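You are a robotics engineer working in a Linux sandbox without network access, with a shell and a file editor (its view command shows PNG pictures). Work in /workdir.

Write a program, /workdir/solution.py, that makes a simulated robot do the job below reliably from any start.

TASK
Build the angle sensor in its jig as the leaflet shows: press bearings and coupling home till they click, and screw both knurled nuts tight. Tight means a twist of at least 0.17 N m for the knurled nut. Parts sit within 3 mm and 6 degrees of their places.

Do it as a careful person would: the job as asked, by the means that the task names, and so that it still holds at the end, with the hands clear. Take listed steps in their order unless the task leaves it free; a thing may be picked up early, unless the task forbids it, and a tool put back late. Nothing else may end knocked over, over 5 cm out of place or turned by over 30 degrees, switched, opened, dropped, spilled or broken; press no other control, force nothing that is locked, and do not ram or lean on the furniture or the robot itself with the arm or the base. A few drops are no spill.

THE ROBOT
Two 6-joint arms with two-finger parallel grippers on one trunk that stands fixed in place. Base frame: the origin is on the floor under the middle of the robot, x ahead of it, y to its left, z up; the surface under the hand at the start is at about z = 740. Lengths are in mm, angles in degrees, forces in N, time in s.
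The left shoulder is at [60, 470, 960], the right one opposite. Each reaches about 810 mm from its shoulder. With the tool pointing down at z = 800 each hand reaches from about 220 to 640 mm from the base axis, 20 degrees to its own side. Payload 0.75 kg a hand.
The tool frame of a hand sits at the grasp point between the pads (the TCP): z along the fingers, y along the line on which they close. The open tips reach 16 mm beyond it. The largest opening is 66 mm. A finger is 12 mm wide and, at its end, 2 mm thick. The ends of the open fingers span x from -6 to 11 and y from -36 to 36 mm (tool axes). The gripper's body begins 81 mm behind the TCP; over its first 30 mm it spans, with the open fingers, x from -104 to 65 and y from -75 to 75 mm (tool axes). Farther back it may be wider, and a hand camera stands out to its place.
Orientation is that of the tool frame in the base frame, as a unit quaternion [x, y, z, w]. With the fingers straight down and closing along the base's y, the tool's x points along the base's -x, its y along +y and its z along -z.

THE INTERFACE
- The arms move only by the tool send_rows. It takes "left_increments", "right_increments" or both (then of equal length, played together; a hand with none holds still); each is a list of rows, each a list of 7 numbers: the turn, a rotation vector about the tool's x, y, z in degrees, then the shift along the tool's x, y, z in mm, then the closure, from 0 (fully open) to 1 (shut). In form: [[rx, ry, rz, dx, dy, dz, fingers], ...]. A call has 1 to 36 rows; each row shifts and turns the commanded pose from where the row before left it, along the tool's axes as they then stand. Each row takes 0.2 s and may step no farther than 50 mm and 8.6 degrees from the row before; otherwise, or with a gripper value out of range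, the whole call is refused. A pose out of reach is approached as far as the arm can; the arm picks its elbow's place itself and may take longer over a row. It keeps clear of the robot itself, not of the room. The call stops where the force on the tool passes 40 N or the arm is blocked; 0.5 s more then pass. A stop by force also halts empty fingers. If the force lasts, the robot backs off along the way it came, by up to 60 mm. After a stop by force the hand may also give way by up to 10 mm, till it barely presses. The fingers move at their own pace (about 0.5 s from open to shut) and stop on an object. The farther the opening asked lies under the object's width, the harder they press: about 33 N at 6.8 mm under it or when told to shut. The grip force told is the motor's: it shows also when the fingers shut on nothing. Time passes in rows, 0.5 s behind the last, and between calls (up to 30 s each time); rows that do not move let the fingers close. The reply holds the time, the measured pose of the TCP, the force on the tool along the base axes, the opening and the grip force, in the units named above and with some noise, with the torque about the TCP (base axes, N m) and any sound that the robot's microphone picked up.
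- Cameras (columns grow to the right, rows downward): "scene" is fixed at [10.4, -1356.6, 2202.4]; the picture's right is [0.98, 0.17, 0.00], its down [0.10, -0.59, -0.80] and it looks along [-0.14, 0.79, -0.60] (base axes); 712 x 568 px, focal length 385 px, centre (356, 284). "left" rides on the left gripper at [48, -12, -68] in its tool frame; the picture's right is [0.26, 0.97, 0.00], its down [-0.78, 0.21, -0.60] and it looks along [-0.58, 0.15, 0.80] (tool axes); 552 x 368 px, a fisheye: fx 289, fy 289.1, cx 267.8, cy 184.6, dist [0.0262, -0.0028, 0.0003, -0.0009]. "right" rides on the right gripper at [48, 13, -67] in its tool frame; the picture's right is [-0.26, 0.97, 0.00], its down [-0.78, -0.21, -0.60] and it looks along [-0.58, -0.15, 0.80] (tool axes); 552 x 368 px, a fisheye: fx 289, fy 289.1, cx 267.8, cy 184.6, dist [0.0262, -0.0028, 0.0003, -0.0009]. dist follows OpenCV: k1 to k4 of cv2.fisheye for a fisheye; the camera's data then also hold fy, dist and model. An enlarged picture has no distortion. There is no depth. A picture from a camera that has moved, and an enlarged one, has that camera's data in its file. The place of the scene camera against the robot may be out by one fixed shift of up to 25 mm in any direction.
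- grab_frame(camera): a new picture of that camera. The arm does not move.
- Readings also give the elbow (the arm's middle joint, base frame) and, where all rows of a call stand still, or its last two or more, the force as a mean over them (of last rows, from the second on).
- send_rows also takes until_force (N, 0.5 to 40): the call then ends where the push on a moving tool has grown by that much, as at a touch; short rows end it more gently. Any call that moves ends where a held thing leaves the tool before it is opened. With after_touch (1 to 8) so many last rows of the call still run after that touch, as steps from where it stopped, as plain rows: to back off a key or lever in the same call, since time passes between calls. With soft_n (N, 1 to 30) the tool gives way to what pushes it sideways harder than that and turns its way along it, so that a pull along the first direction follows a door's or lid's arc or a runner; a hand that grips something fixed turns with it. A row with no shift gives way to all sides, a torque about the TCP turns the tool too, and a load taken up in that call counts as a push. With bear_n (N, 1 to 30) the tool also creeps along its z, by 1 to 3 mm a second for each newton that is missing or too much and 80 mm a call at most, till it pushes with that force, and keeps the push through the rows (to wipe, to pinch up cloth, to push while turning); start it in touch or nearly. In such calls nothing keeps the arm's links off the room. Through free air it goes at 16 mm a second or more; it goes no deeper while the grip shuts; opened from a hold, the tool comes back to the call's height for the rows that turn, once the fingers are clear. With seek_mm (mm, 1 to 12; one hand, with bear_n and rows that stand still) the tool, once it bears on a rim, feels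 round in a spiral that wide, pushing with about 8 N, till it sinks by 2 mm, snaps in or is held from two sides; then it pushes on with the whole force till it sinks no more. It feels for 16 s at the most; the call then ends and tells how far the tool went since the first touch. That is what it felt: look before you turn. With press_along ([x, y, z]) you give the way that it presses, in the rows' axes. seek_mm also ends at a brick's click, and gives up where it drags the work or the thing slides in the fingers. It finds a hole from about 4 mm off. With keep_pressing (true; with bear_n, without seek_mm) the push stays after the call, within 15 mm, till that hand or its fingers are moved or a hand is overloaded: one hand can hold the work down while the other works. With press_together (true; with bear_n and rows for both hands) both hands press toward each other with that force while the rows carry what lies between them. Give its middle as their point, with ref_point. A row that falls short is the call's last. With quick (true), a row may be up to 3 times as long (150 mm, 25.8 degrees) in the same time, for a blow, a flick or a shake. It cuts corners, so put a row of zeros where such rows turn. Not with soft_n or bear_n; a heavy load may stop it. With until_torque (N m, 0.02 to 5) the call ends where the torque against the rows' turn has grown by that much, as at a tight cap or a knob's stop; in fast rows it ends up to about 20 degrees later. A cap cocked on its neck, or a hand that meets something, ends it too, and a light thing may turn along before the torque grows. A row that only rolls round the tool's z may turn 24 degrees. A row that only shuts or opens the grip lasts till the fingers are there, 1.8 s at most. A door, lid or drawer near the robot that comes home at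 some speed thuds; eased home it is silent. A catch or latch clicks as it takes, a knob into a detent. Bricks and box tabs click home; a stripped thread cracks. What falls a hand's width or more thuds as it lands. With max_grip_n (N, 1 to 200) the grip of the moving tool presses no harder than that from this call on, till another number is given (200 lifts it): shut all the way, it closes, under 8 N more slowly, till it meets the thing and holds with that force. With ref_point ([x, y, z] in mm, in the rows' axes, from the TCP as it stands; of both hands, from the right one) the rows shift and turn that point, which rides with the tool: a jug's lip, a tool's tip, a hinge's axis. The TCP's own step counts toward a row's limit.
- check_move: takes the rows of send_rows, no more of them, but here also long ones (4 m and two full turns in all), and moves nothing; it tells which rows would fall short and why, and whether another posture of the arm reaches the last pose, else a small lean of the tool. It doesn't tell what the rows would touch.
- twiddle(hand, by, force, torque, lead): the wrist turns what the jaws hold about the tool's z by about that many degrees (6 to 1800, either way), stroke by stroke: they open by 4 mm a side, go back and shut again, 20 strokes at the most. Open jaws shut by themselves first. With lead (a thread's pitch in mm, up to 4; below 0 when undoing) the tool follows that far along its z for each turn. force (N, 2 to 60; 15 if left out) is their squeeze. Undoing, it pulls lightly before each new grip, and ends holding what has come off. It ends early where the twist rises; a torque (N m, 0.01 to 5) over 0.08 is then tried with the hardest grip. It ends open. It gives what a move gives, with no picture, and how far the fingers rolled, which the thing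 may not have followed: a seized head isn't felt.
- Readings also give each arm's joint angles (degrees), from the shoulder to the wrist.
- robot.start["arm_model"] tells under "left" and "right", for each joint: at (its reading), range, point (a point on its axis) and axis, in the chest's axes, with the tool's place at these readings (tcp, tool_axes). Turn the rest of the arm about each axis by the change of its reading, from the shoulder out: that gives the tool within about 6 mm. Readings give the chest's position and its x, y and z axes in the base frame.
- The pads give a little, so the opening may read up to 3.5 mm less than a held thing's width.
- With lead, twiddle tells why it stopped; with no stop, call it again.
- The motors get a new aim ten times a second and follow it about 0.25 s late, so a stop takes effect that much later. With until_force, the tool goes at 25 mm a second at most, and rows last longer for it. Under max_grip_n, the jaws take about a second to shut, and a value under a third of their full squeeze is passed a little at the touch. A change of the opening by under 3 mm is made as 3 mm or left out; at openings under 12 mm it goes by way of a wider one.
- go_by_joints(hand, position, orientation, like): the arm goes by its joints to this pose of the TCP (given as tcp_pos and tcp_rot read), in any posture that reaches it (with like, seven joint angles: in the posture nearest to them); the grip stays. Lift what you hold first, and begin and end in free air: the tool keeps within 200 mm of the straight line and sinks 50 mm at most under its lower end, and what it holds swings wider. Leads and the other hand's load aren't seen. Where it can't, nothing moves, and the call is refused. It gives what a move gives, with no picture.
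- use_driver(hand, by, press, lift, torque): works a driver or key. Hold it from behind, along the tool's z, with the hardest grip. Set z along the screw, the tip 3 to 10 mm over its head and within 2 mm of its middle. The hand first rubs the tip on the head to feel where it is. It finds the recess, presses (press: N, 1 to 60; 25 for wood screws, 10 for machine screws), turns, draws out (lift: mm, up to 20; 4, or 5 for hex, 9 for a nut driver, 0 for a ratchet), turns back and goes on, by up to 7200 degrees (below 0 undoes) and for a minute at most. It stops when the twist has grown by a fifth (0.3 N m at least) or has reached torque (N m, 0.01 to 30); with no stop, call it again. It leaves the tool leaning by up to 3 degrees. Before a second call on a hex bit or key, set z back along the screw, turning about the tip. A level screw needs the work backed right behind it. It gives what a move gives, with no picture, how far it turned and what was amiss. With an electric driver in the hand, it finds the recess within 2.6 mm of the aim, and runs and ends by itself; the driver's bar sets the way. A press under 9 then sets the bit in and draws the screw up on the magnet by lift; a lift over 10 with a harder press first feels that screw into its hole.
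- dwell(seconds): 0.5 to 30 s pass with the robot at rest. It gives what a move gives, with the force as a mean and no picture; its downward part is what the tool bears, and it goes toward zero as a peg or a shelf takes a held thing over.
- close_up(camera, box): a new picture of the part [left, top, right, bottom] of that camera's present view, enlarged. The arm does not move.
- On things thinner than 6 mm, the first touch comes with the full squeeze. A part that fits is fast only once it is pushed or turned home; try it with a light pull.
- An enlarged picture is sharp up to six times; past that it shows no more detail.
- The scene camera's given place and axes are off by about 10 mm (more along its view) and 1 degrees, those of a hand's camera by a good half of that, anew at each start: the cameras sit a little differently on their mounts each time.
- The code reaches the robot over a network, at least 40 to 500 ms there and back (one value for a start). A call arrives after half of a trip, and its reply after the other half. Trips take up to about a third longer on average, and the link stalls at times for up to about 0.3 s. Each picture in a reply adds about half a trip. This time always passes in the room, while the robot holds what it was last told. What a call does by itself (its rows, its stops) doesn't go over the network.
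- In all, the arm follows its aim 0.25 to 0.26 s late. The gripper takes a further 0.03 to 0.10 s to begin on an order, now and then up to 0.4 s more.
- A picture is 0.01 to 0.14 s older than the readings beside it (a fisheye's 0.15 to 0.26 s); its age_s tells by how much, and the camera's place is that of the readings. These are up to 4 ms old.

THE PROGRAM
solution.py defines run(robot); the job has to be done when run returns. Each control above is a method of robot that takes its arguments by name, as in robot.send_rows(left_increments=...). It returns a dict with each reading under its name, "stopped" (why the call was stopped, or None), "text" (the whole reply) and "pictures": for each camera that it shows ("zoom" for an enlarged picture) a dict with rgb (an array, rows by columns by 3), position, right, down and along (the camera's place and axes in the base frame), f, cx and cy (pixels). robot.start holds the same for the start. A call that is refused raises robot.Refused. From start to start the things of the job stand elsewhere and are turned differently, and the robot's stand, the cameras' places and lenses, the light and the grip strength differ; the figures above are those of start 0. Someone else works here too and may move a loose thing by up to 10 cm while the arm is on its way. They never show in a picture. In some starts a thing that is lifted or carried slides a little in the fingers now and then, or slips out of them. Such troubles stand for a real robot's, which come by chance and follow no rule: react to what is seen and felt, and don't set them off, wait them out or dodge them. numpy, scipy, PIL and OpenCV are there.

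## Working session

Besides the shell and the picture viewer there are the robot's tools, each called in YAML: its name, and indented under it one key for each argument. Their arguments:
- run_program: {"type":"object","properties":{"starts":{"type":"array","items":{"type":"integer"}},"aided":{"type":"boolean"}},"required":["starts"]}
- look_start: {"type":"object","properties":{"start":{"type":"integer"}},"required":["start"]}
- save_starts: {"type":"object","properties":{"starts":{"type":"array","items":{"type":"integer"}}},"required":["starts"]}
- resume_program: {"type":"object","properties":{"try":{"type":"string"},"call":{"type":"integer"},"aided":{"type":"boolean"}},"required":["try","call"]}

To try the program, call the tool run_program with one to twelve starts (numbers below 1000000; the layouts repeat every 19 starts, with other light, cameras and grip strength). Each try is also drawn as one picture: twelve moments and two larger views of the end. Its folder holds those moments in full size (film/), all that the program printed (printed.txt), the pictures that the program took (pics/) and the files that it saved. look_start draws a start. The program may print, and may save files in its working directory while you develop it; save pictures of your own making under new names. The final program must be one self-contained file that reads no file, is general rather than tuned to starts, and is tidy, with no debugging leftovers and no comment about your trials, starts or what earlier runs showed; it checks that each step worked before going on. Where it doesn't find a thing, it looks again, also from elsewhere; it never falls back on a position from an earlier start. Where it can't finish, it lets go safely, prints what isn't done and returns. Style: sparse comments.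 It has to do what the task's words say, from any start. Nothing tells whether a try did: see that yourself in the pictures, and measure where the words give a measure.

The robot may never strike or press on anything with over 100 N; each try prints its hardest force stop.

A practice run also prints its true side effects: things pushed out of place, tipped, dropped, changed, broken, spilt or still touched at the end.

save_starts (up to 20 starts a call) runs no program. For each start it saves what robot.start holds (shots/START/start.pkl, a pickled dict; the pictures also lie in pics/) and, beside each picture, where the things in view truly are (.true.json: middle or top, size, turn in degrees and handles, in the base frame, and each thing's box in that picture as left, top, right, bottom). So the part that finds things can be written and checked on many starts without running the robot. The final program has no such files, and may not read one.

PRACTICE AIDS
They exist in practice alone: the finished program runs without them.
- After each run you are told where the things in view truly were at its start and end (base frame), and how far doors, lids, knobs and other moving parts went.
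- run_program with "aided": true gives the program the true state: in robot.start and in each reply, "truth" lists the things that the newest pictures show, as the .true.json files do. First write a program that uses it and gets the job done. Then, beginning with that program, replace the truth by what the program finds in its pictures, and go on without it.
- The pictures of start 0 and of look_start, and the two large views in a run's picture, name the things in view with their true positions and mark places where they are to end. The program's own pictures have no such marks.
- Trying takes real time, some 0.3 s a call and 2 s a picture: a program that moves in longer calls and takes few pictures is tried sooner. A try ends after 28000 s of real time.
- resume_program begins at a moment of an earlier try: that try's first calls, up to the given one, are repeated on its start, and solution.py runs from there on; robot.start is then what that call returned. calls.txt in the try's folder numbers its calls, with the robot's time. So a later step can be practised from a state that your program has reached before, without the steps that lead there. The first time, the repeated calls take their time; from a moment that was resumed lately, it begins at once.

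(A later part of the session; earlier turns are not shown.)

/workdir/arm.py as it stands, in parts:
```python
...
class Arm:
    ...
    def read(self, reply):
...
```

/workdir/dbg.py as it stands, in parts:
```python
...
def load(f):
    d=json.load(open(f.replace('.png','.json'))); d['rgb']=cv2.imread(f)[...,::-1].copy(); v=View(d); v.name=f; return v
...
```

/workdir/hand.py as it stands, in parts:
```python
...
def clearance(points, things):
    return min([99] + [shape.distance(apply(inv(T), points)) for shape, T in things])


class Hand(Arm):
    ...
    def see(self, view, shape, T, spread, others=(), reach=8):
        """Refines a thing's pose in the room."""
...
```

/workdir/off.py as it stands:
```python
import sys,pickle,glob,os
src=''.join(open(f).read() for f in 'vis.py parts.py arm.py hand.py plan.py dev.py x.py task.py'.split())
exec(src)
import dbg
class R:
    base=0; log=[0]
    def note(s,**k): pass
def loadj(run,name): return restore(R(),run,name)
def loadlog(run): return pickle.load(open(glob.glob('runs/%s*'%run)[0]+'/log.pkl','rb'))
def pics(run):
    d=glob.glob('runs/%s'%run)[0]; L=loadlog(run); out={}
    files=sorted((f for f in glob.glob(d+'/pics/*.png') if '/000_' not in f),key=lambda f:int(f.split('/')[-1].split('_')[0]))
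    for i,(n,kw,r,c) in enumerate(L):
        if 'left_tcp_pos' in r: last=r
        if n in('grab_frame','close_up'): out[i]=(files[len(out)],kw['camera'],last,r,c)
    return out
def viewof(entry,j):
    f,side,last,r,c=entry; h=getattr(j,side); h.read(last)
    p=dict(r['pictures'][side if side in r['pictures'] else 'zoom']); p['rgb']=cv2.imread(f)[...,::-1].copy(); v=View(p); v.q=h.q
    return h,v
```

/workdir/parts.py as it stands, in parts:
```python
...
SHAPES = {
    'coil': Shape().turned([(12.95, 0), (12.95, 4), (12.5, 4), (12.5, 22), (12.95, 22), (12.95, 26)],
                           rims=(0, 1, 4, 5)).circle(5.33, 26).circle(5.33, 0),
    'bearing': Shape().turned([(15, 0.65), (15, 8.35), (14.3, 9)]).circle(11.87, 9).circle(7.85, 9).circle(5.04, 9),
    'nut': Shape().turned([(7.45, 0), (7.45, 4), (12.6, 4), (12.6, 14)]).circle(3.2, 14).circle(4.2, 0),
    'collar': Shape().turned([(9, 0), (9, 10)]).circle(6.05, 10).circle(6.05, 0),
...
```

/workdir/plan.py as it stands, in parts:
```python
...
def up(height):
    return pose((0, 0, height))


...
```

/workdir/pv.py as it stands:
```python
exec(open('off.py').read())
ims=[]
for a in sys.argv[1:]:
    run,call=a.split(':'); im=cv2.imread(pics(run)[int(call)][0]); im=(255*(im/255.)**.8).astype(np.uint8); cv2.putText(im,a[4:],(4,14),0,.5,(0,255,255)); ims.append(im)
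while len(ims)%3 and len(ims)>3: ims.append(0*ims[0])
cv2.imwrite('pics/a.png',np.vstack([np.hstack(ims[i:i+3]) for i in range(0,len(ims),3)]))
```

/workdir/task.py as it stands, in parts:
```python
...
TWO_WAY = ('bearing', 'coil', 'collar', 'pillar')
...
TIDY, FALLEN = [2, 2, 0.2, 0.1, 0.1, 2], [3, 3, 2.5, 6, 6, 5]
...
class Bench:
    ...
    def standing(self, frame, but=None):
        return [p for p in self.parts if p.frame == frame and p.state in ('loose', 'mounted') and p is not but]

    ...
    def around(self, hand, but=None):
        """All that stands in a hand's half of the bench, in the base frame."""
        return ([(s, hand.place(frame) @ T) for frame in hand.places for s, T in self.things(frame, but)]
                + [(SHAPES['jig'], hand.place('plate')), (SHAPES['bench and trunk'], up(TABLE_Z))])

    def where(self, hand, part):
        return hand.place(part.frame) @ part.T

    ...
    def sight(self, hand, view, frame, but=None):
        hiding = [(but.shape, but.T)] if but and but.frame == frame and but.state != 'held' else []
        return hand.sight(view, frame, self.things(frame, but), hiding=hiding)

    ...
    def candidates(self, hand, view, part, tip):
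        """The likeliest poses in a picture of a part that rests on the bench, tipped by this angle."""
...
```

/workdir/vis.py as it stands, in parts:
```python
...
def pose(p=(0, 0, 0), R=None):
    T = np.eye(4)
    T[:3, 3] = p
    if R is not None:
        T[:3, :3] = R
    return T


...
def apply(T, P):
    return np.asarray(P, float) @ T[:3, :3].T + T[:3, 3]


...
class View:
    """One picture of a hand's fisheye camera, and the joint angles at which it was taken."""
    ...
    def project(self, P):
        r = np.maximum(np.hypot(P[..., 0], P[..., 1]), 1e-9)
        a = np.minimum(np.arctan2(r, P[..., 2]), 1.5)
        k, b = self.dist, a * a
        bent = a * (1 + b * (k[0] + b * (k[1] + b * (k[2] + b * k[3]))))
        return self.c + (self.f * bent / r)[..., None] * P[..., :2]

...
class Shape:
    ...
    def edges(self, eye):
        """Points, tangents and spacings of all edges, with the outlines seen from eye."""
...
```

```bash
cd /workdir && grep -v '  sight' runs/048_start3/out.txt | cut -c1-190 | head -60; tail -30 runs/048_start3/out.txt | cut -c1-200
```

```text
  colour 193.89066 170.72784 46.682495
  colour 185.66034 56.371445 50.58007
  colour 59.62259 87.51257 175.66754
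  colour 185.59326 78.02308 72.40176
  colour 74.85516 96.81302 171.165
  colour 203.09787 181.01935 64.9802
['yellow', 'red', 'blue', 'red', 'blue', 'yellow', None, None, None, None, None, None, None, None, None, None]
CHECKPOINT s0 call 29
== MOUNT bearing None 71.8 29
plan bearing 4.11 [635.52 227.61 745.94] [ 0.37 -0.34 -0.87]
plan bearing 4.02 [678.71 294.95 746.35] [ 0.48 -0.15 -0.86]
  examine 0.72 [-0.09 -0.08 -0.03 -0.    0.    0.  ]
  examine 0.71 [ 0.04 -0.06 -0.02  0.   -0.   -0.  ]
  down t 89.8 miss [-0.95 -0.16 -0.31  0.15 -0.08  0.07] F [-5.9  2.2  2. ] gap 44.1 0.1  []
  shut t 91.6 miss [-1.39 -1.05  0.33  0.01  0.05 -0.26] F [ 0.47  0.16 -0.48] gap 28.4 33.0  []
  load share 0.73 [ 0.38 -0.07  0.33 -0.   -0.41 -0.  ] proof 99.3 99.3
  seat merit 1.25
SABOTAGE bearing 11 [574.79  65.59 885.  ]
Once more, since sabotage
TROUBLE [('bearing', 'missing')] 103.8 [547.63  22.63 884.7 ] 0.0 [('bearing bridge', [572.0, -278.0, 752.0], 0, -90.0), ('ball bearing', [681.0, 295.0, 750.0], 0, -123.0), ('ball bearing', 
CHECKPOINT t44 call 44
  option share 0.45 like 0.79 old 0.06 False [593.38 156.01 746.69] [ 0.02 -0.03  1.  ]
found bearing 0.4318878726171907 (array([593.29, 156.12, 742.19]), array([ 0.02, -0.03,  1.  ])) 47
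  option share 0.71 like 0.96 old 0.09 False [594.29 155.04 745.79] [0.   0.03 1.  ]
  option share 0.49 like 1.00 old 0.18 False [471.79  29.76 763.83] [1.   0.07 0.04]
found bearing 0.706976624836249 (array([594.27, 154.91, 741.29]), array([0.  , 0.03, 1.  ])) 50
plan bearing 2.90 [594.27 154.91 741.29] [ 0.45  0.19 -0.87]
  examine 0.72 [ 0.62  0.66 -0.5   1.84 -0.52  0.  ]
  examine 0.74 [ 0.15  0.25 -0.16  0.25 -0.29  0.  ]
  down t 147.4 miss [-0.66  0.72 -0.22  0.21  0.12 -0.4 ] F [ 0.9 -0.9 -0.2] gap 44.7 0.1  []
  shut t 149.2 miss [-1.15  0.9  -0.22  0.13  0.07 -0.05] F [-0.85  0.51  0.19] gap 28.1 33.0  []
  load share 0.74 [-0.1  -0.04  0.47  0.04 -0.36  0.  ] proof 102.0 102.0
  seat merit 1.50
  load share 0.74 [ 0.08  0.06 -0.04  0.14 -0.15  0.  ] proof 100.6 100.6
  load share 0.72 [-0.07 -0.03  0.03 -0.04  0.1   0.  ] proof 96.8 96.8
  hover [-0.53  0.19  8.06] 174.2
  lower to 1.0 extra 0.0 [ 0.52 -0.29  3.45] F [-3.7  4.9  1.4]
  lower to 1.0 extra 2.0 [ 0.71 -0.84  3.16] F [-6.6  6.5  2.6]
  lower to 1.0 extra 4.0 [ 1.   -0.93  2.55] F [0.5 0.  7.9]
  lower to 1.0 extra 5.6 [ 1.48 -0.93  2.06] F [-4.7  4.1 10. ]
INSPECT bearing 0.77 [ 0.04  0.05 -1.13 -0.03  0.07 -0.  ] []
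press 3.852036487796659 30 -30
  touch t 199.4 miss [ 1.77 -0.74  3.09 -0.24 -0.06  0.13] F [-4.7  5.   0.5] gap 21.2 0.0  []
  push 6 t 201.2 miss [ 2.28  0.02 -0.62 -0.16 -0.23  0.16] F [ 0.84 -0.82  6.69] gap 21.2 0.1  []
     [] ([-37.0, -208.0, 11.0], 0)
  push 12 t 203.0 miss [ 2.28  0.04 -0.91 -0.35 -0.19 -0.01] F [ 0.56  0.77 14.07] gap 21.2 0.0  []
     [] ([-37.0, -208.0, 11.0], 0)
  push 18 t 204.9 miss [ 2.28  0.14 -0.91 -0.37 -0.18  0.1 ] F [ 4.87 -3.79 15.88] gap 21.2 0.0  []
     [] ([-37.0, -208.0, 11.0], 0)
  push 23 t 206.7 miss [ 2.34  0.24 -0.92 -0.42 -0.28  0.23] F [ 4.09 -2.43 17.63] gap 21.2 0.0  []
     [] ([-37.0, -208.0, 11.0], 0)
  push 27 t 208.4 miss [ 1.63  0.57 -1.11 -0.26 -0.06  0.26] F [ 3.07 -0.61 19.74] gap 21.2 0.1  []
     [] ([-37.0, -208.0, 11.0], 0)
  push 31 t 210.2 miss [ 1.73  0.58 -1.21 -0.26 -0.06  0.26] F [ 5.74 -4.45 26.49] gap 21.2 0.0  []
     [] ([-37.0, -208.0, 11.0], 0)
  push 35 t 212.1 miss [ 1.73  0.63 -1.11 -0.39 -0.03  0.34] F [ 6.18 -3.7  27.64] gap 21.2 0.0  []
     [] ([-37.0, -208.0, 11.0], 0)
  push 39 t 213.9 miss [ 1.82  0.59 -1.21 -0.5  -0.01  0.31] F [10.34 -8.57 35.14] gap 21.2 0.2  []
     [] ([-37.0, -208.0, 11.0], 0)
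Once more, since the bearing has not clicked
  push 39 t 547.6 miss [-0.8  -0.21 -1.46 -0.54  0.14  0.13] F [ 4.25 -3.2  33.11] gap 21.5 1.2  []
     [] ([-37.0, -208.0, 11.0], 0)
Once more, since the bearing has not clicked
TROUBLE [] 551.7 [540.22   3.56 804.14] 21.2 []
CHECKPOINT t286 call 286
press 4.06980400853678 30 -30
  sight plate share 0.55 odd 1.0 [ 0.17 -0.09 -0.09 -0.04 -0.01 -0.01] [0.06 0.03 0.06 0.05 0.07 0.07]
  touch t 569.8 miss [-0.58  0.38 -0.76  0.14  0.23  0.03] F [-0.6  1.5  2.9] gap 20.9 0.1  []
  push 6 t 571.6 miss [-0.13 -0.01 -0.46  0.12  0.12  0.04] F [-5.59  6.35  5.87] gap 20.9 0.0  []
     [] ([-37.0, -208.0, 11.0], 0)
  push 12 t 573.5 miss [-0.1  -0.08 -0.76  0.25  0.24  0.08] F [-2.74  3.38 11.47] gap 21.2 0.8  []
     [] ([-37.0, -208.0, 11.0], 0)
  push 18 t 575.3 miss [ 0.34 -0.03 -1.16  0.14  0.38  0.15] F [-4.34  5.04 17.21] gap 21.2 0.5  []
     [] ([-37.0, -208.0, 11.0], 0)
  push 23 t 577.1 miss [ 0.33  0.19 -1.15 -0.11  0.44  0.2 ] F [ 0.14  0.88 21.36] gap 20.9 0.0  []
     [] ([-37.0, -208.0, 11.0], 0)
  push 27 t 578.9 miss [ 0.49  0.14 -1.26 -0.02  0.3   0.24] F [-0.85  0.62 24.8 ] gap 21.2 0.2  []
     [] ([-37.0, -208.0, 11.0], 0)
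  push 31 t 580.7 miss [ 0.49  0.09 -1.25 -0.13  0.33  0.21] F [ 0.1   0.66 29.66] gap 21.2 0.7  []
     [] ([-37.0, -208.0, 11.0], 0)
  push 35 t 582.5 miss [ 0.6   0.16 -1.35 -0.19  0.31 -0.06] F [ 1.79 -1.16 33.27] gap 21.2 0.4  []
     [] ([-37.0, -208.0, 11.0], 0)
  push 39 t 584.5 miss [ 0.46  0.36 -1.25 -0.21  0.2  -0.04] F [ 5.65 -5.   36.05] gap 20.9 0.1  []
     [] ([-37.0, -208.0, 11.0], 0)
Once more, since the bearing has not clicked
TROUBLE [] 588.6 [539.6    1.54 804.36] 21.2 []
CHECKPOINT t307 call 307
LOST first bearing it went wrong too often
TROUBLE [] 590.2 [539.9    1.65 805.56] 21.2 []
CHECKPOINT t308 call 308
```

```bash
cd /workdir && cat > /tmp/a.py <<'E'
exec(open('off.py').read())
L=loadlog('048_start3')
for i,(n,kw,r,c) in enumerate(L[:100]):
    hs=[l for l in r.get('text','').split('\n') if 'hear' in l]
    b=[(t['centre'],t['tilt']) for t in r.get('truth',[]) if 'ball' in t['name']]
    if hs or n=='grab_frame' and i>29: print(i,n,hs,b)
E
python3 /tmp/a.py; python3 pv.py 048_start3:53 048_start3:56 048_start3:68 048_start3:78 048_start3:84 048_start3:88 2>&1 | tail -1
```

```text
32 grab_frame [] [([681.0, 295.0, 750.0], 0), ([637.0, 228.0, 750.0], 0)]
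35 grab_frame [] [([681.0, 295.0, 750.0], 0), ([637.0, 228.0, 750.0], 0)]
41 grab_frame [] [([681.0, 295.0, 750.0], 0), ([634.0, 227.0, 763.0], 0)]
42 send_rows ['heard: thud'] [([681.0, 295.0, 750.0], 0), ([594.0, 152.0, 744.0], 180)]
47 grab_frame [] [([681.0, 295.0, 750.0], 0), ([594.0, 152.0, 744.0], 180)]
50 grab_frame [] [([681.0, 295.0, 750.0], 0), ([594.0, 152.0, 744.0], 180)]
53 grab_frame [] [([681.0, 295.0, 750.0], 0), ([594.0, 152.0, 744.0], 180)]
56 grab_frame [] [([681.0, 295.0, 750.0], 0), ([594.0, 152.0, 744.0], 180)]
63 grab_frame [] [([681.0, 295.0, 750.0], 0), ([593.0, 153.0, 758.0], 180)]
66 grab_frame [] [([681.0, 295.0, 750.0], 0), ([539.0, 2.0, 788.0], 180)]
69 grab_frame [] [([681.0, 295.0, 750.0], 0), ([539.0, 0.0, 775.0], 180)]
82 grab_frame [] []
87 grab_frame [] []
KeyError: 68
```

```bash
cd /workdir && cat > /tmp/a.py <<'E'
import pickle,glob,numpy as np
for f in sorted(glob.glob('runs/*/log.pkl')):
    try: L=pickle.load(open(f,'rb'))
    except Exception as e: continue
    seen={}; snaps=[]
    for i,(n,kw,r,c) in enumerate(L):
        if 'snap' in r.get('text',''): snaps.append(i)
        for t in r.get('truth',[]):
            if t.get('tilt',0)>150 and abs(t['centre'][0]-540)<45 and abs(t['centre'][1])<70: seen.setdefault(t['name'],[]).append((i,t['centre'][2]))
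    if seen: print(f[5:-8],{k:(v[0],v[-1]) for k,v in seen.items()},snaps)
E
python3 /tmp/a.py; python3 pv.py 048_start3:35 048_start3:56 048_start3:41 048_start3:63 048_start3:69 048_start3:82 2>&1 | tail -1
```

```text
038_start10 {'red coil': ((98, 823.0), (527, 773.0))} [60, 469]
043_start19 {'brass collar': ((343, 857.0), (565, 796.0))} [71, 527]
043_start21 {'white pillar': ((503, 861.0), (606, 781.0))} [67]
043_start26 {'knurled nut': ((936, 836.0), (1197, 817.0))} [68, 760]
043_start29 {'knurled nut': ((741, 873.0), (947, 817.0))} [65, 572]
044_start40 {'knurled nut': ((527, 817.0), (538, 817.0))} [67, 475]
046_start62 {'knurled nut': ((698, 851.0), (748, 817.0))} [67, 530]
048_start0 {'red coil': ((120, 823.0), (1043, 776.0))} [71]
048_start10 {'brass collar': ((396, 856.0), (749, 796.0)), 'white pillar': ((473, 859.0), (766, 781.0))} [84, 602, 760]
048_start11 {'white pillar': ((567, 852.0), (1030, 781.0))} [61, 720]
048_start3 {'ball bearing': ((64, 789.0), (305, 764.0))} []
048_start5 {'blue coil': ((211, 822.0), (832, 773.0)), 'red coil': ((289, 822.0), (832, 773.0))} [70, 665, 826]
048_start6 {'brass collar': ((357, 857.0), (766, 796.0))} [72, 568, 786]
048_start8 {'white pillar': ((350, 868.0), (578, 781.0))} [64, 483, 572]
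048_start9 {'red coil': ((293, 822.0), (804, 773.0))} [64, 590, 798]
```

View /workdir/pics/a.png

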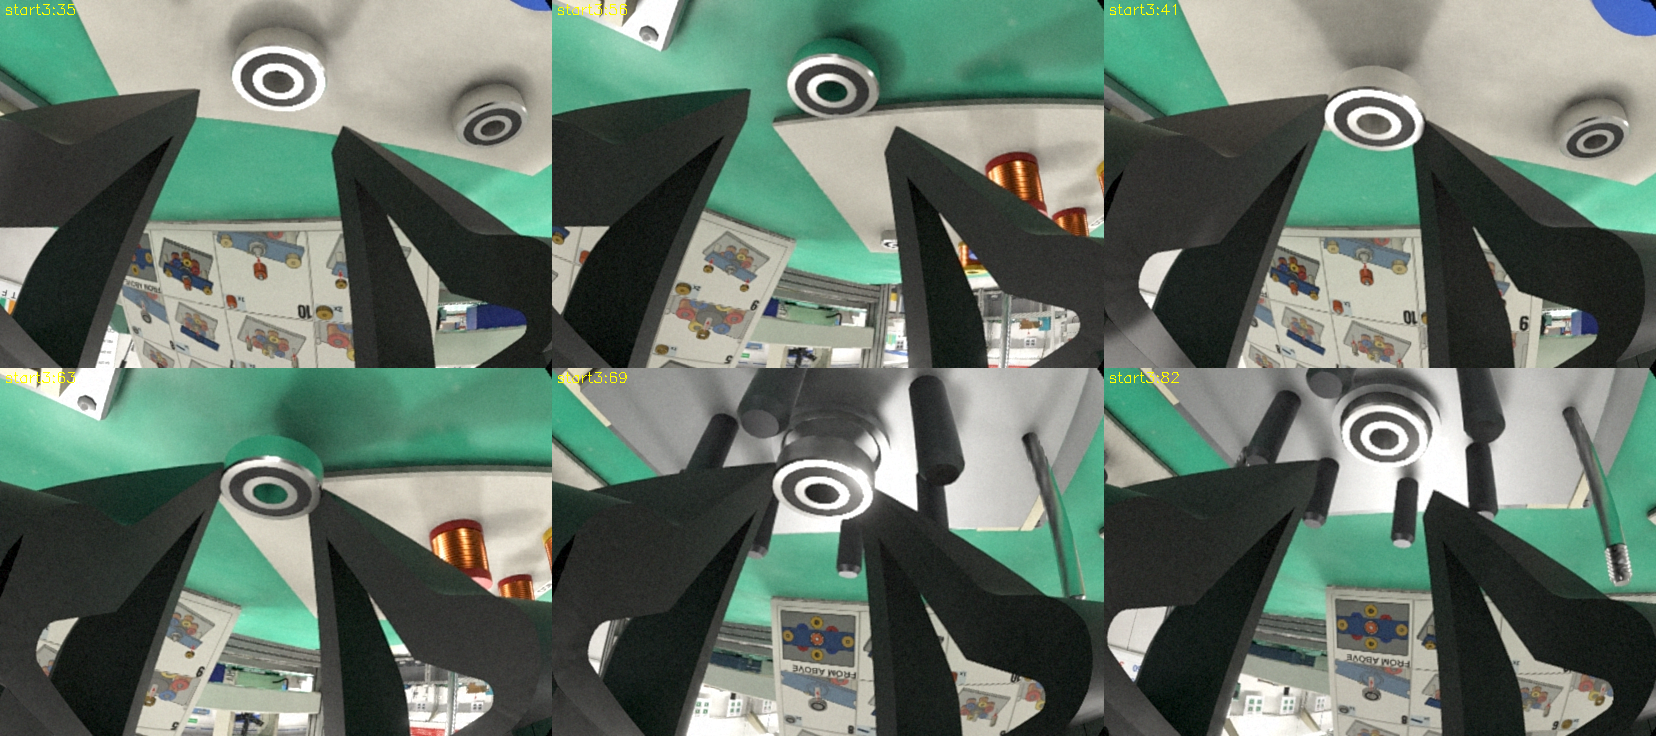

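```bash
cd /workdir && cat > /tmp/a.py <<'E'
exec(open('off.py').read())
import collections
rows=collections.defaultdict(list)
for run in ['048_start%d'%s for s in (3,5,6,8,9,10,11)]+['043_start19','043_start21']:
    P=pics(run)
    for c,(f,side,last,r,cc) in P.items():
        for th,bl in cc.get('draw',[])[:1]:
            n,T=th[0]
            if n not in TWO_WAY or len(th)>1: continue
            name={'bearing':'ball','coil':'coil','collar':'collar','pillar':'pillar'}[n]
            tr=[t for t in r.get('truth',[]) if name in t['name'] and 'holder' not in t['name']]
            if not tr: continue
            t=min(tr,key=lambda t:np.linalg.norm(np.array(t['centre'])-last[side+'_tcp_pos']))
            if np.linalg.norm(np.array(t['centre'])-last[side+'_tcp_pos'])>40 or 8<t['tilt']<172: continue
            key=(n,t['tilt']>90)
            if sum(x[0]==run for x in rows[key])>=(3 if n=='bearing' else 1)+(n!='bearing' and key[1]): continue
            im=cv2.imread(f); v=View(dict(r['pictures'][side],rgb=im)); H=SHAPES[n].edges(np.array([999.,0,0]))[0][:,2].max()
            uv=v.project(apply(T,(0,0,H))).astype(int); w=55 if n in('coil','bearing') else 40
            x0=np.clip(uv[0]-w,0,552-2*w); y0=np.clip(uv[1]-w,0,368-2*w)
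            im=cv2.resize(im[y0:y0+2*w,x0:x0+2*w],(260,260),interpolation=cv2.INTER_CUBIC); cv2.putText(im,'%s %d t%d'%(run[4:],c,t['tilt']),(4,14),0,.5,(0,255,255)); rows[key].append((run,im))
out=[]
for n in TWO_WAY:
    a=[x[1] for x in rows[n,False][:3]]; b=[x[1] for x in rows[n,True][::2 if n!='bearing' else 1][:3]]
    ims=a+b; ims+= [0*ims[0]]*(6-len(ims)); out.append(np.hstack(ims))
cv2.imwrite('pics/a.png',np.vstack(out))
E
python3 /tmp/a.py
```

```text
(no output)
```

View /workdir/pics/a.png

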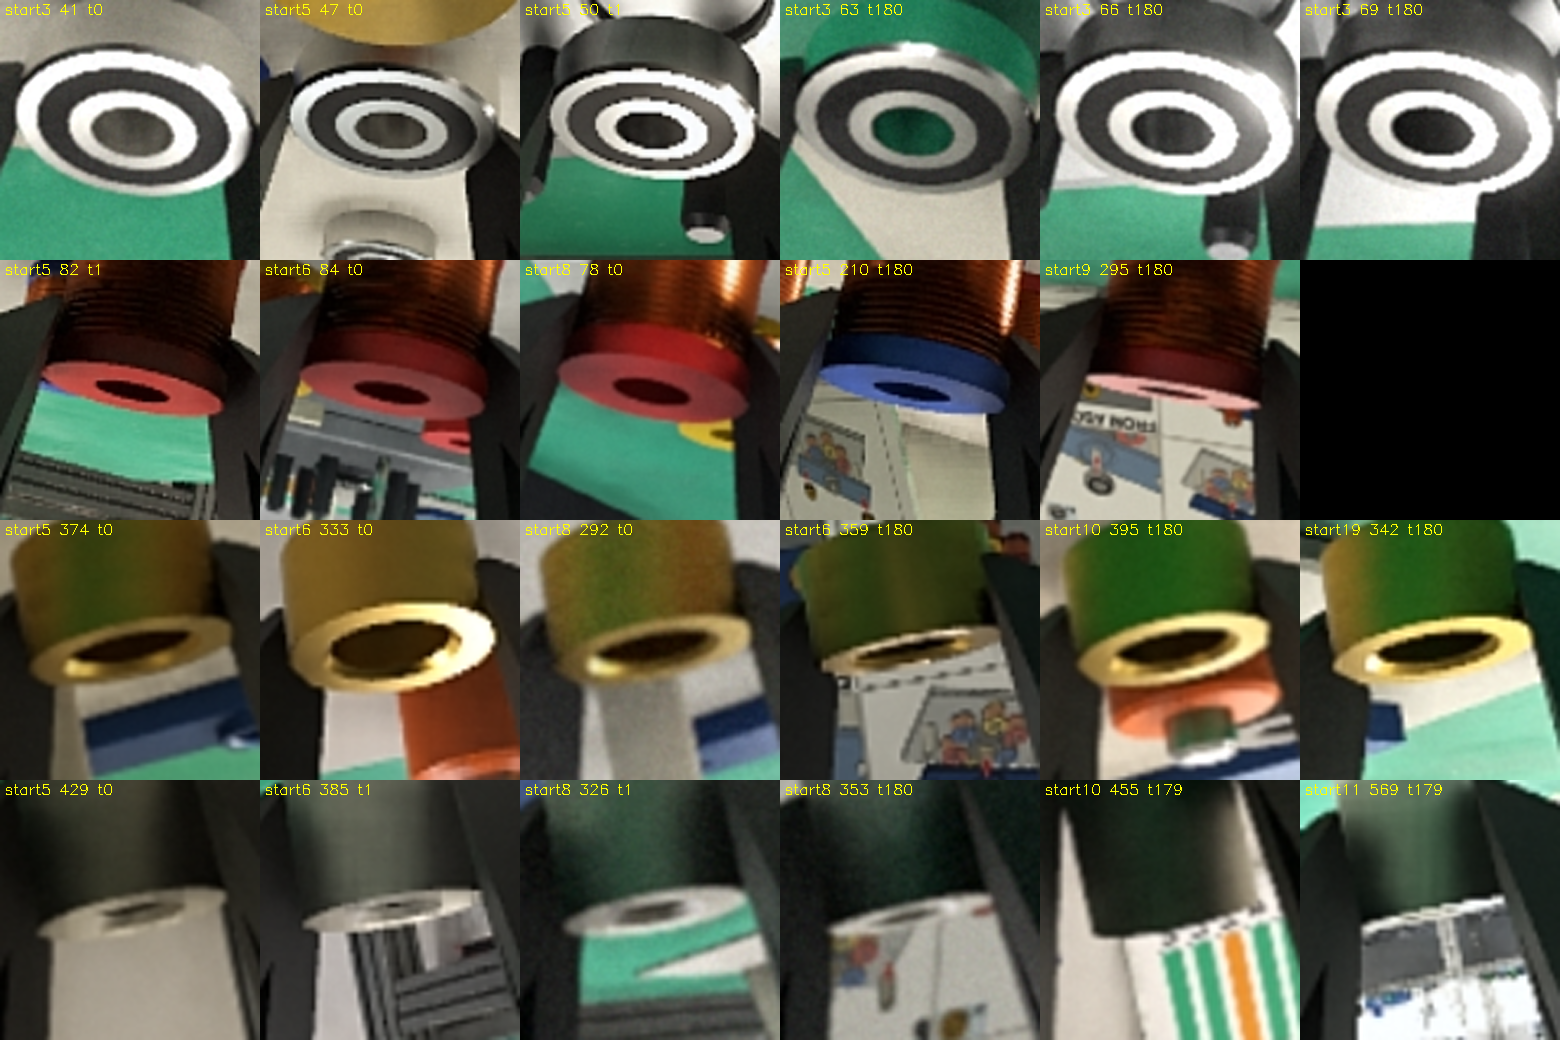

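```bash
cd /workdir && grep -c 'has not clicked' runs/04[0-6]*/out.txt | grep -v ':0'; cat > /tmp/a.py <<'E'
exec(open('off.py').read())
run='048_start11'; P=pics(run); j=loadj(run,'t784'); part=[p for p in j.parts if p.state=='missing'][0]
for c in (787,790,793):
    h,v=viewof(P[c],j)
    for fr in h.places: j.sight(h,v,fr,part)
    print([(p.kind,j.where(h,p)[:3,3]) for p in j.standing('kit tray')])
    cs=j.candidates(h,v,part,0); print([T[:3,3] for T in cs[:6]])
    best=max((h.see(v,part.shape,pose((x,y,747)),FALLEN,j.around(h,part),5) for x in (563,566,569,572) for y in(-216,-213,-210)),key=lambda m:m.proof)
    print(best.share,best.T[:3,3],clearance(apply(up(4)@best.T,part.points),j.around(h,part)))
E
python3 /tmp/a.py; python3 pv.py 048_start11:787 048_start11:790 048_start11:793
```

```text
  sight kit tray share 0.70 odd 1.8 [ 0.35 -0.07  0.03 -0.05 -0.05  0.12] [0.13 0.17 0.23 0.09 0.08 0.07]
  sight plate share 0.54 odd 1.2 [-0.41  0.18  0.34  0.04  0.03 -0.09] [0.37 0.34 0.38 0.09 0.09 0.22]
[('coupling', array([ 583.76, -203.91,  746.95]))]
[array([ 645.  , -230.  ,  747.47]), array([ 650.  , -227.5 ,  747.47]), array([ 547.5 , -177.5 ,  747.47]), array([ 620.  , -410.  ,  747.47]), array([ 565.  , -235.  ,  747.47]), array([ 675.  , -422.5 ,  747.47])]
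0.1697213671561697 [ 568.3  -210.36  747.53] -7.933518539526007
  sight kit tray share 0.55 odd 2.6 [ 0.82 -0.02  0.11  0.01 -0.12  0.06] [0.17 0.15 0.22 0.09 0.09 0.08]
  sight plate share 0.49 odd 0.0 [ 0.08  0.03  0.    0.   -0.    0.01] [0.18 0.26 0.36 0.09 0.1  0.15]
[('coupling', array([ 584.26, -204.65,  746.92]))]
[array([ 567.5 , -212.5 ,  747.44]), array([ 595.  , -197.5 ,  747.44]), array([ 635.  , -227.5 ,  747.44]), array([ 700.  , -230.  ,  747.44]), array([517.5 , -95.  , 748.35]), array([ 737.5 , -207.5 ,  747.44])]
0.5697217612666631 [ 568.66 -213.53  746.76] -6.641971798659158
  sight kit tray share 0.58 odd 0.5 [-0.26  0.02 -0.02  0.01  0.04  0.09] [0.2  0.14 0.2  0.09 0.08 0.09]
  sight plate share 0.56 odd 0.1 [ 0.08 -0.03 -0.11 -0.01 -0.01 -0.01] [0.41 0.31 0.37 0.09 0.1  0.17]
[('coupling', array([ 584.05, -204.29,  746.92]))]
[array([ 567.5 , -212.5 ,  747.44]), array([ 592.5 , -195.  ,  747.44]), array([ 642.5 , -232.5 ,  747.44]), array([ 760.  , -427.5 ,  741.44]), array([ 650.  , -230.  ,  747.44]), array([ 697.5 , -410.  ,  747.44])]
0.6396059872783184 [ 568.13 -213.95  747.59] -6.109217402659341
```

View /workdir/pics/a.png

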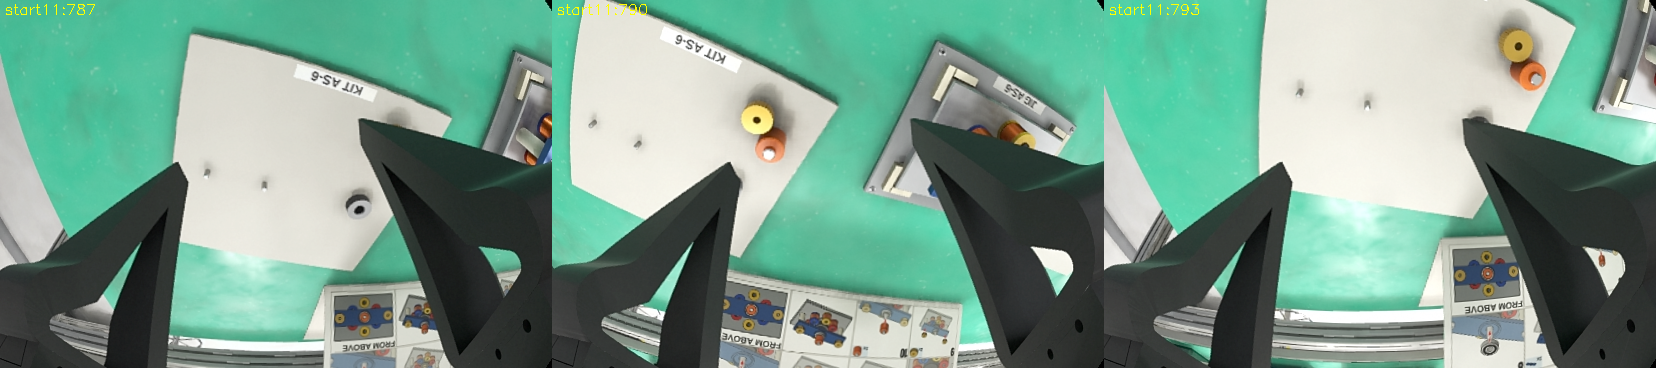

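```bash
cd /workdir && ls && wc -l vis.py parts.py arm.py hand.py plan.py task.py main.py && cat mk.sh && cat final.py
```

```text
aimchk.py
arm.py
c3.py
ck_t56.pkl
cp.py
cr2.py
crop.py
dbg.py
dev.py
e.py
e1.py
e2.py
e3.py
e4.py
e5.py
e6.py
e7.py
e8.py
e9.py
e_1.py
e_2.py
e_3.py
e_4.py
e_5.py
e_6.py
e_7.py
ec.py
ed.py
es.py
ev1.py
ev2.py
ev3.py
ev4.py
ev5.py
ev6.py
ev7.py
ev8.py
ev9.py
exlib.py
final.py
fr.py
hand.py
k1.py
k2.py
k3.py
k4.py
kin.py
lay.py
lib.py
lint.py
lw.py
main.py
mk.sh
mkset.py
mont.py
mv.py
ns.py
ns2.py
o.sh
oc.sh
off.py
old
p1.py
p2.py
parts.py
pics
plan.py
pv.py
q1.py
q2.py
q3.py
q4.py
q5.py
q6.py
q7.py
q8.py
runs
sh.py
shots
slips.py
smoke.py
solution.py
st.py
start0
t1.pkl
t1.py
t2.pkl
t2.py
t3.py
t9.py
task.py
vis.py
x.py
  338 vis.py
   90 parts.py
  147 arm.py
  229 hand.py
   49 plan.py
  746 task.py
   17 main.py
 1616 total
cat vis.py parts.py arm.py hand.py plan.py dev.py x.py task.py $1 > solution.py
import re
head = """\"\"\"Builds the angle sensor: bearing, six coils, rotor, collar, pillars, bridge, bearing, nuts, coupling.

Models of the fixtures and parts are fitted to the hand cameras' pictures, which also corrects the arms' readings.\"\"\"
"""
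text = head + '\n\n'.join(open(f).read().strip('\n') + '\n' for f in 'vis.py parts.py arm.py hand.py plan.py task.py main.py'.split())
text = ''.join(l for l in text.splitlines(True) if not l.rstrip().endswith('# DEV'))
open('solution.py', 'w').write(text)
```

```bash
cd /workdir && cat parts.py
```

```text
# Heights are measured from a fixture's working face: the top of a tray or of the stator plate.
TABLE_Z, TRAY_Z, JIG_Z, PLATE_Z = 740.0, 746.0, 748.0, 760.0
HALF_SIZE = {'coil tray': (105, 110), 'kit tray': (115, 120), 'plate': (56, 78), 'jig': (78, 100), 'bridge': (20, 78)}
POLES = [(36 * np.cos(a), 36 * np.sin(a)) for a in np.radians(np.arange(0, 360, 60))]
STUDS = [(0.0, 64.0), (0.0, -64.0)]


def finger_shape(side):
    flip = np.array([1, side, 1])
    a, b = np.array([8.49, 0.11, 16]), np.array([-1.4, 0, 15.76])
    inner, outer, back = np.array([[17.32, 4.89, -30], [17.58, 22.1, -30], [-17.63, 4.45, -30]])
    apex, thick = np.array([2.2, 1.87, -1.7]), np.array([0, 1.51, 0])
    s = Shape()
    for p, q, n in ((a, b, 14), (a, inner, 50), (a + thick, a + thick + 0.8 * (outer - a - thick), 40),
                    (b, back, 50), (apex, (-7.78, 4.59, -30), 25), (apex, (7.8, 4.68, -30), 25)):
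        s.line(p * flip, q * flip, n)
    s.solid(np.array([a, b, a + thick, b + thick, inner, outer, back, back + [0, 17, 0]]) * flip)
    root = ((17.5, -36), (25, -41), (29.5, -47.6), (27, -54), (20, -58), (-27, -55), (-28, -47), (-21, -30), (16, -30))
    return s.solid(np.array([(x, y, z) for x, z in root for y in (6.5, 25)]) * flip)


FINGERS = {side: finger_shape(side) for side in (-1, 1)}


def fingers(gap):
    return [(shape, pose((0, side * gap / 2, 0))) for side, shape in FINGERS.items()]


def slab(a, b, low, chamfer):
    s = Shape().box((-a, -b, low), (a, b, -chamfer))
    s.box((chamfer - a, chamfer - b, -chamfer), (a - chamfer, b - chamfer, 0), edges=False)
    corners = [((a - chamfer) * i, (b - chamfer) * j, 0) for i, j in ((1, 1), (1, -1), (-1, -1), (-1, 1))]
    for p, q in zip(corners, corners[1:] + corners[:1]):
        s.line(p, q, 50)
    return s


def plate_shape():
    s = slab(*HALF_SIZE['plate'], -12, 1.5)
    for at in POLES:
        s.turned([(4.86, 0), (4.86, 27.7), (3.45, 30)], at)
    for at in STUDS:
        s.turned([(2.8, 0), (2.8, 57.8), (2, 59.3)], at, rims=(0, 2))
    return s.turned([(18.95, 0), (18.95, 4)]).circle(16.14, 4)


def jig_shape():
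    s = Shape().box((-78, -100, -20), (78, 100, -12), False)
    for x, y in lattice((-49, 49), (-71, 71)):
        s.box((x - 16, y - 16, -12), (x + 16, y + 16, -3), False)
    return s


def kit_tray_shape():
    s = slab(*HALF_SIZE['kit tray'], -6, 1).turned([(13, 0), (13, 10)], (5, 70), rims=(0,))
    for y in (-85, -30):
        s.turned([(2, 0), (2, 10)], (5, y), rims=())
    return s


def bridge_shape():
    s = Shape().box((-19.8, -78, 0), (19.8, 78, 8)).turned([(19, 8), (19, 12)]).circle(16.1, 12).circle(6.5, 8)
    for at in STUDS:
        s.circle(3.75, 8, at)
    return s


SHAPES = {
    'coil': Shape().turned([(12.95, 0), (12.95, 4), (12.5, 4), (12.5, 22), (12.95, 22), (12.95, 26)],
                           rims=(0, 1, 4, 5)).circle(5.33, 26).circle(5.33, 0),
    'bearing': Shape().turned([(15, 0.65), (15, 8.35), (14.3, 9)]).circle(11.87, 9).circle(7.85, 9).circle(5.04, 9),
    'nut': Shape().turned([(7.45, 0), (7.45, 4), (12.6, 4), (12.6, 14)]).circle(3.2, 14).circle(4.2, 0),
    'collar': Shape().turned([(9, 0), (9, 10)]).circle(6.05, 10).circle(6.05, 0),
    'pillar': Shape().turned([(8, 0), (8, 42)]).circle(4.5, 42).circle(3.4, 40.8).circle(4.5, 0),
    'coupling': Shape().turned([(12, 0), (12, 19), (11, 20), (5, 20), (5, 25), (4, 26)]),
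    'rotor': Shape().turned([(4.85, 0), (4.85, 10), (20.55, 10), (20.55, 28), (19.55, 29), (4.85, 29), (4.85, 68.5),
                             (3.8, 70)], rims=(2, 3, 4, 5, 6, 7)),
    'bridge': bridge_shape(),
    'plate': plate_shape(),
    'coil tray': slab(*HALF_SIZE['coil tray'], -6, 1),
    'kit tray': kit_tray_shape(),
    'jig': jig_shape(),
    'bench and trunk': Shape().box((-999, -999, -50), (999, 999, 0), False).box((0, -600, 0), (170, 600, 200), False),
}
TRAYS = {
    'coil tray': [('coil', (x, y, 0)) for x in (-58, 4) for y in (-68, 0, 68)]
    + [('bearing', (68, y, 0)) for y in (-40, 40)],
    'kit tray': [('nut', (-65, -88, 0)), ('nut', (-65, -32, 0)), ('collar', (-65, 20, 0)), ('coupling', (-65, 78, 0)),
                 ('pillar', (5, -85, 0)), ('pillar', (5, -30, 0)), ('rotor', (5, 70, 3)), ('bridge', (75, 0, 0))],
}
```

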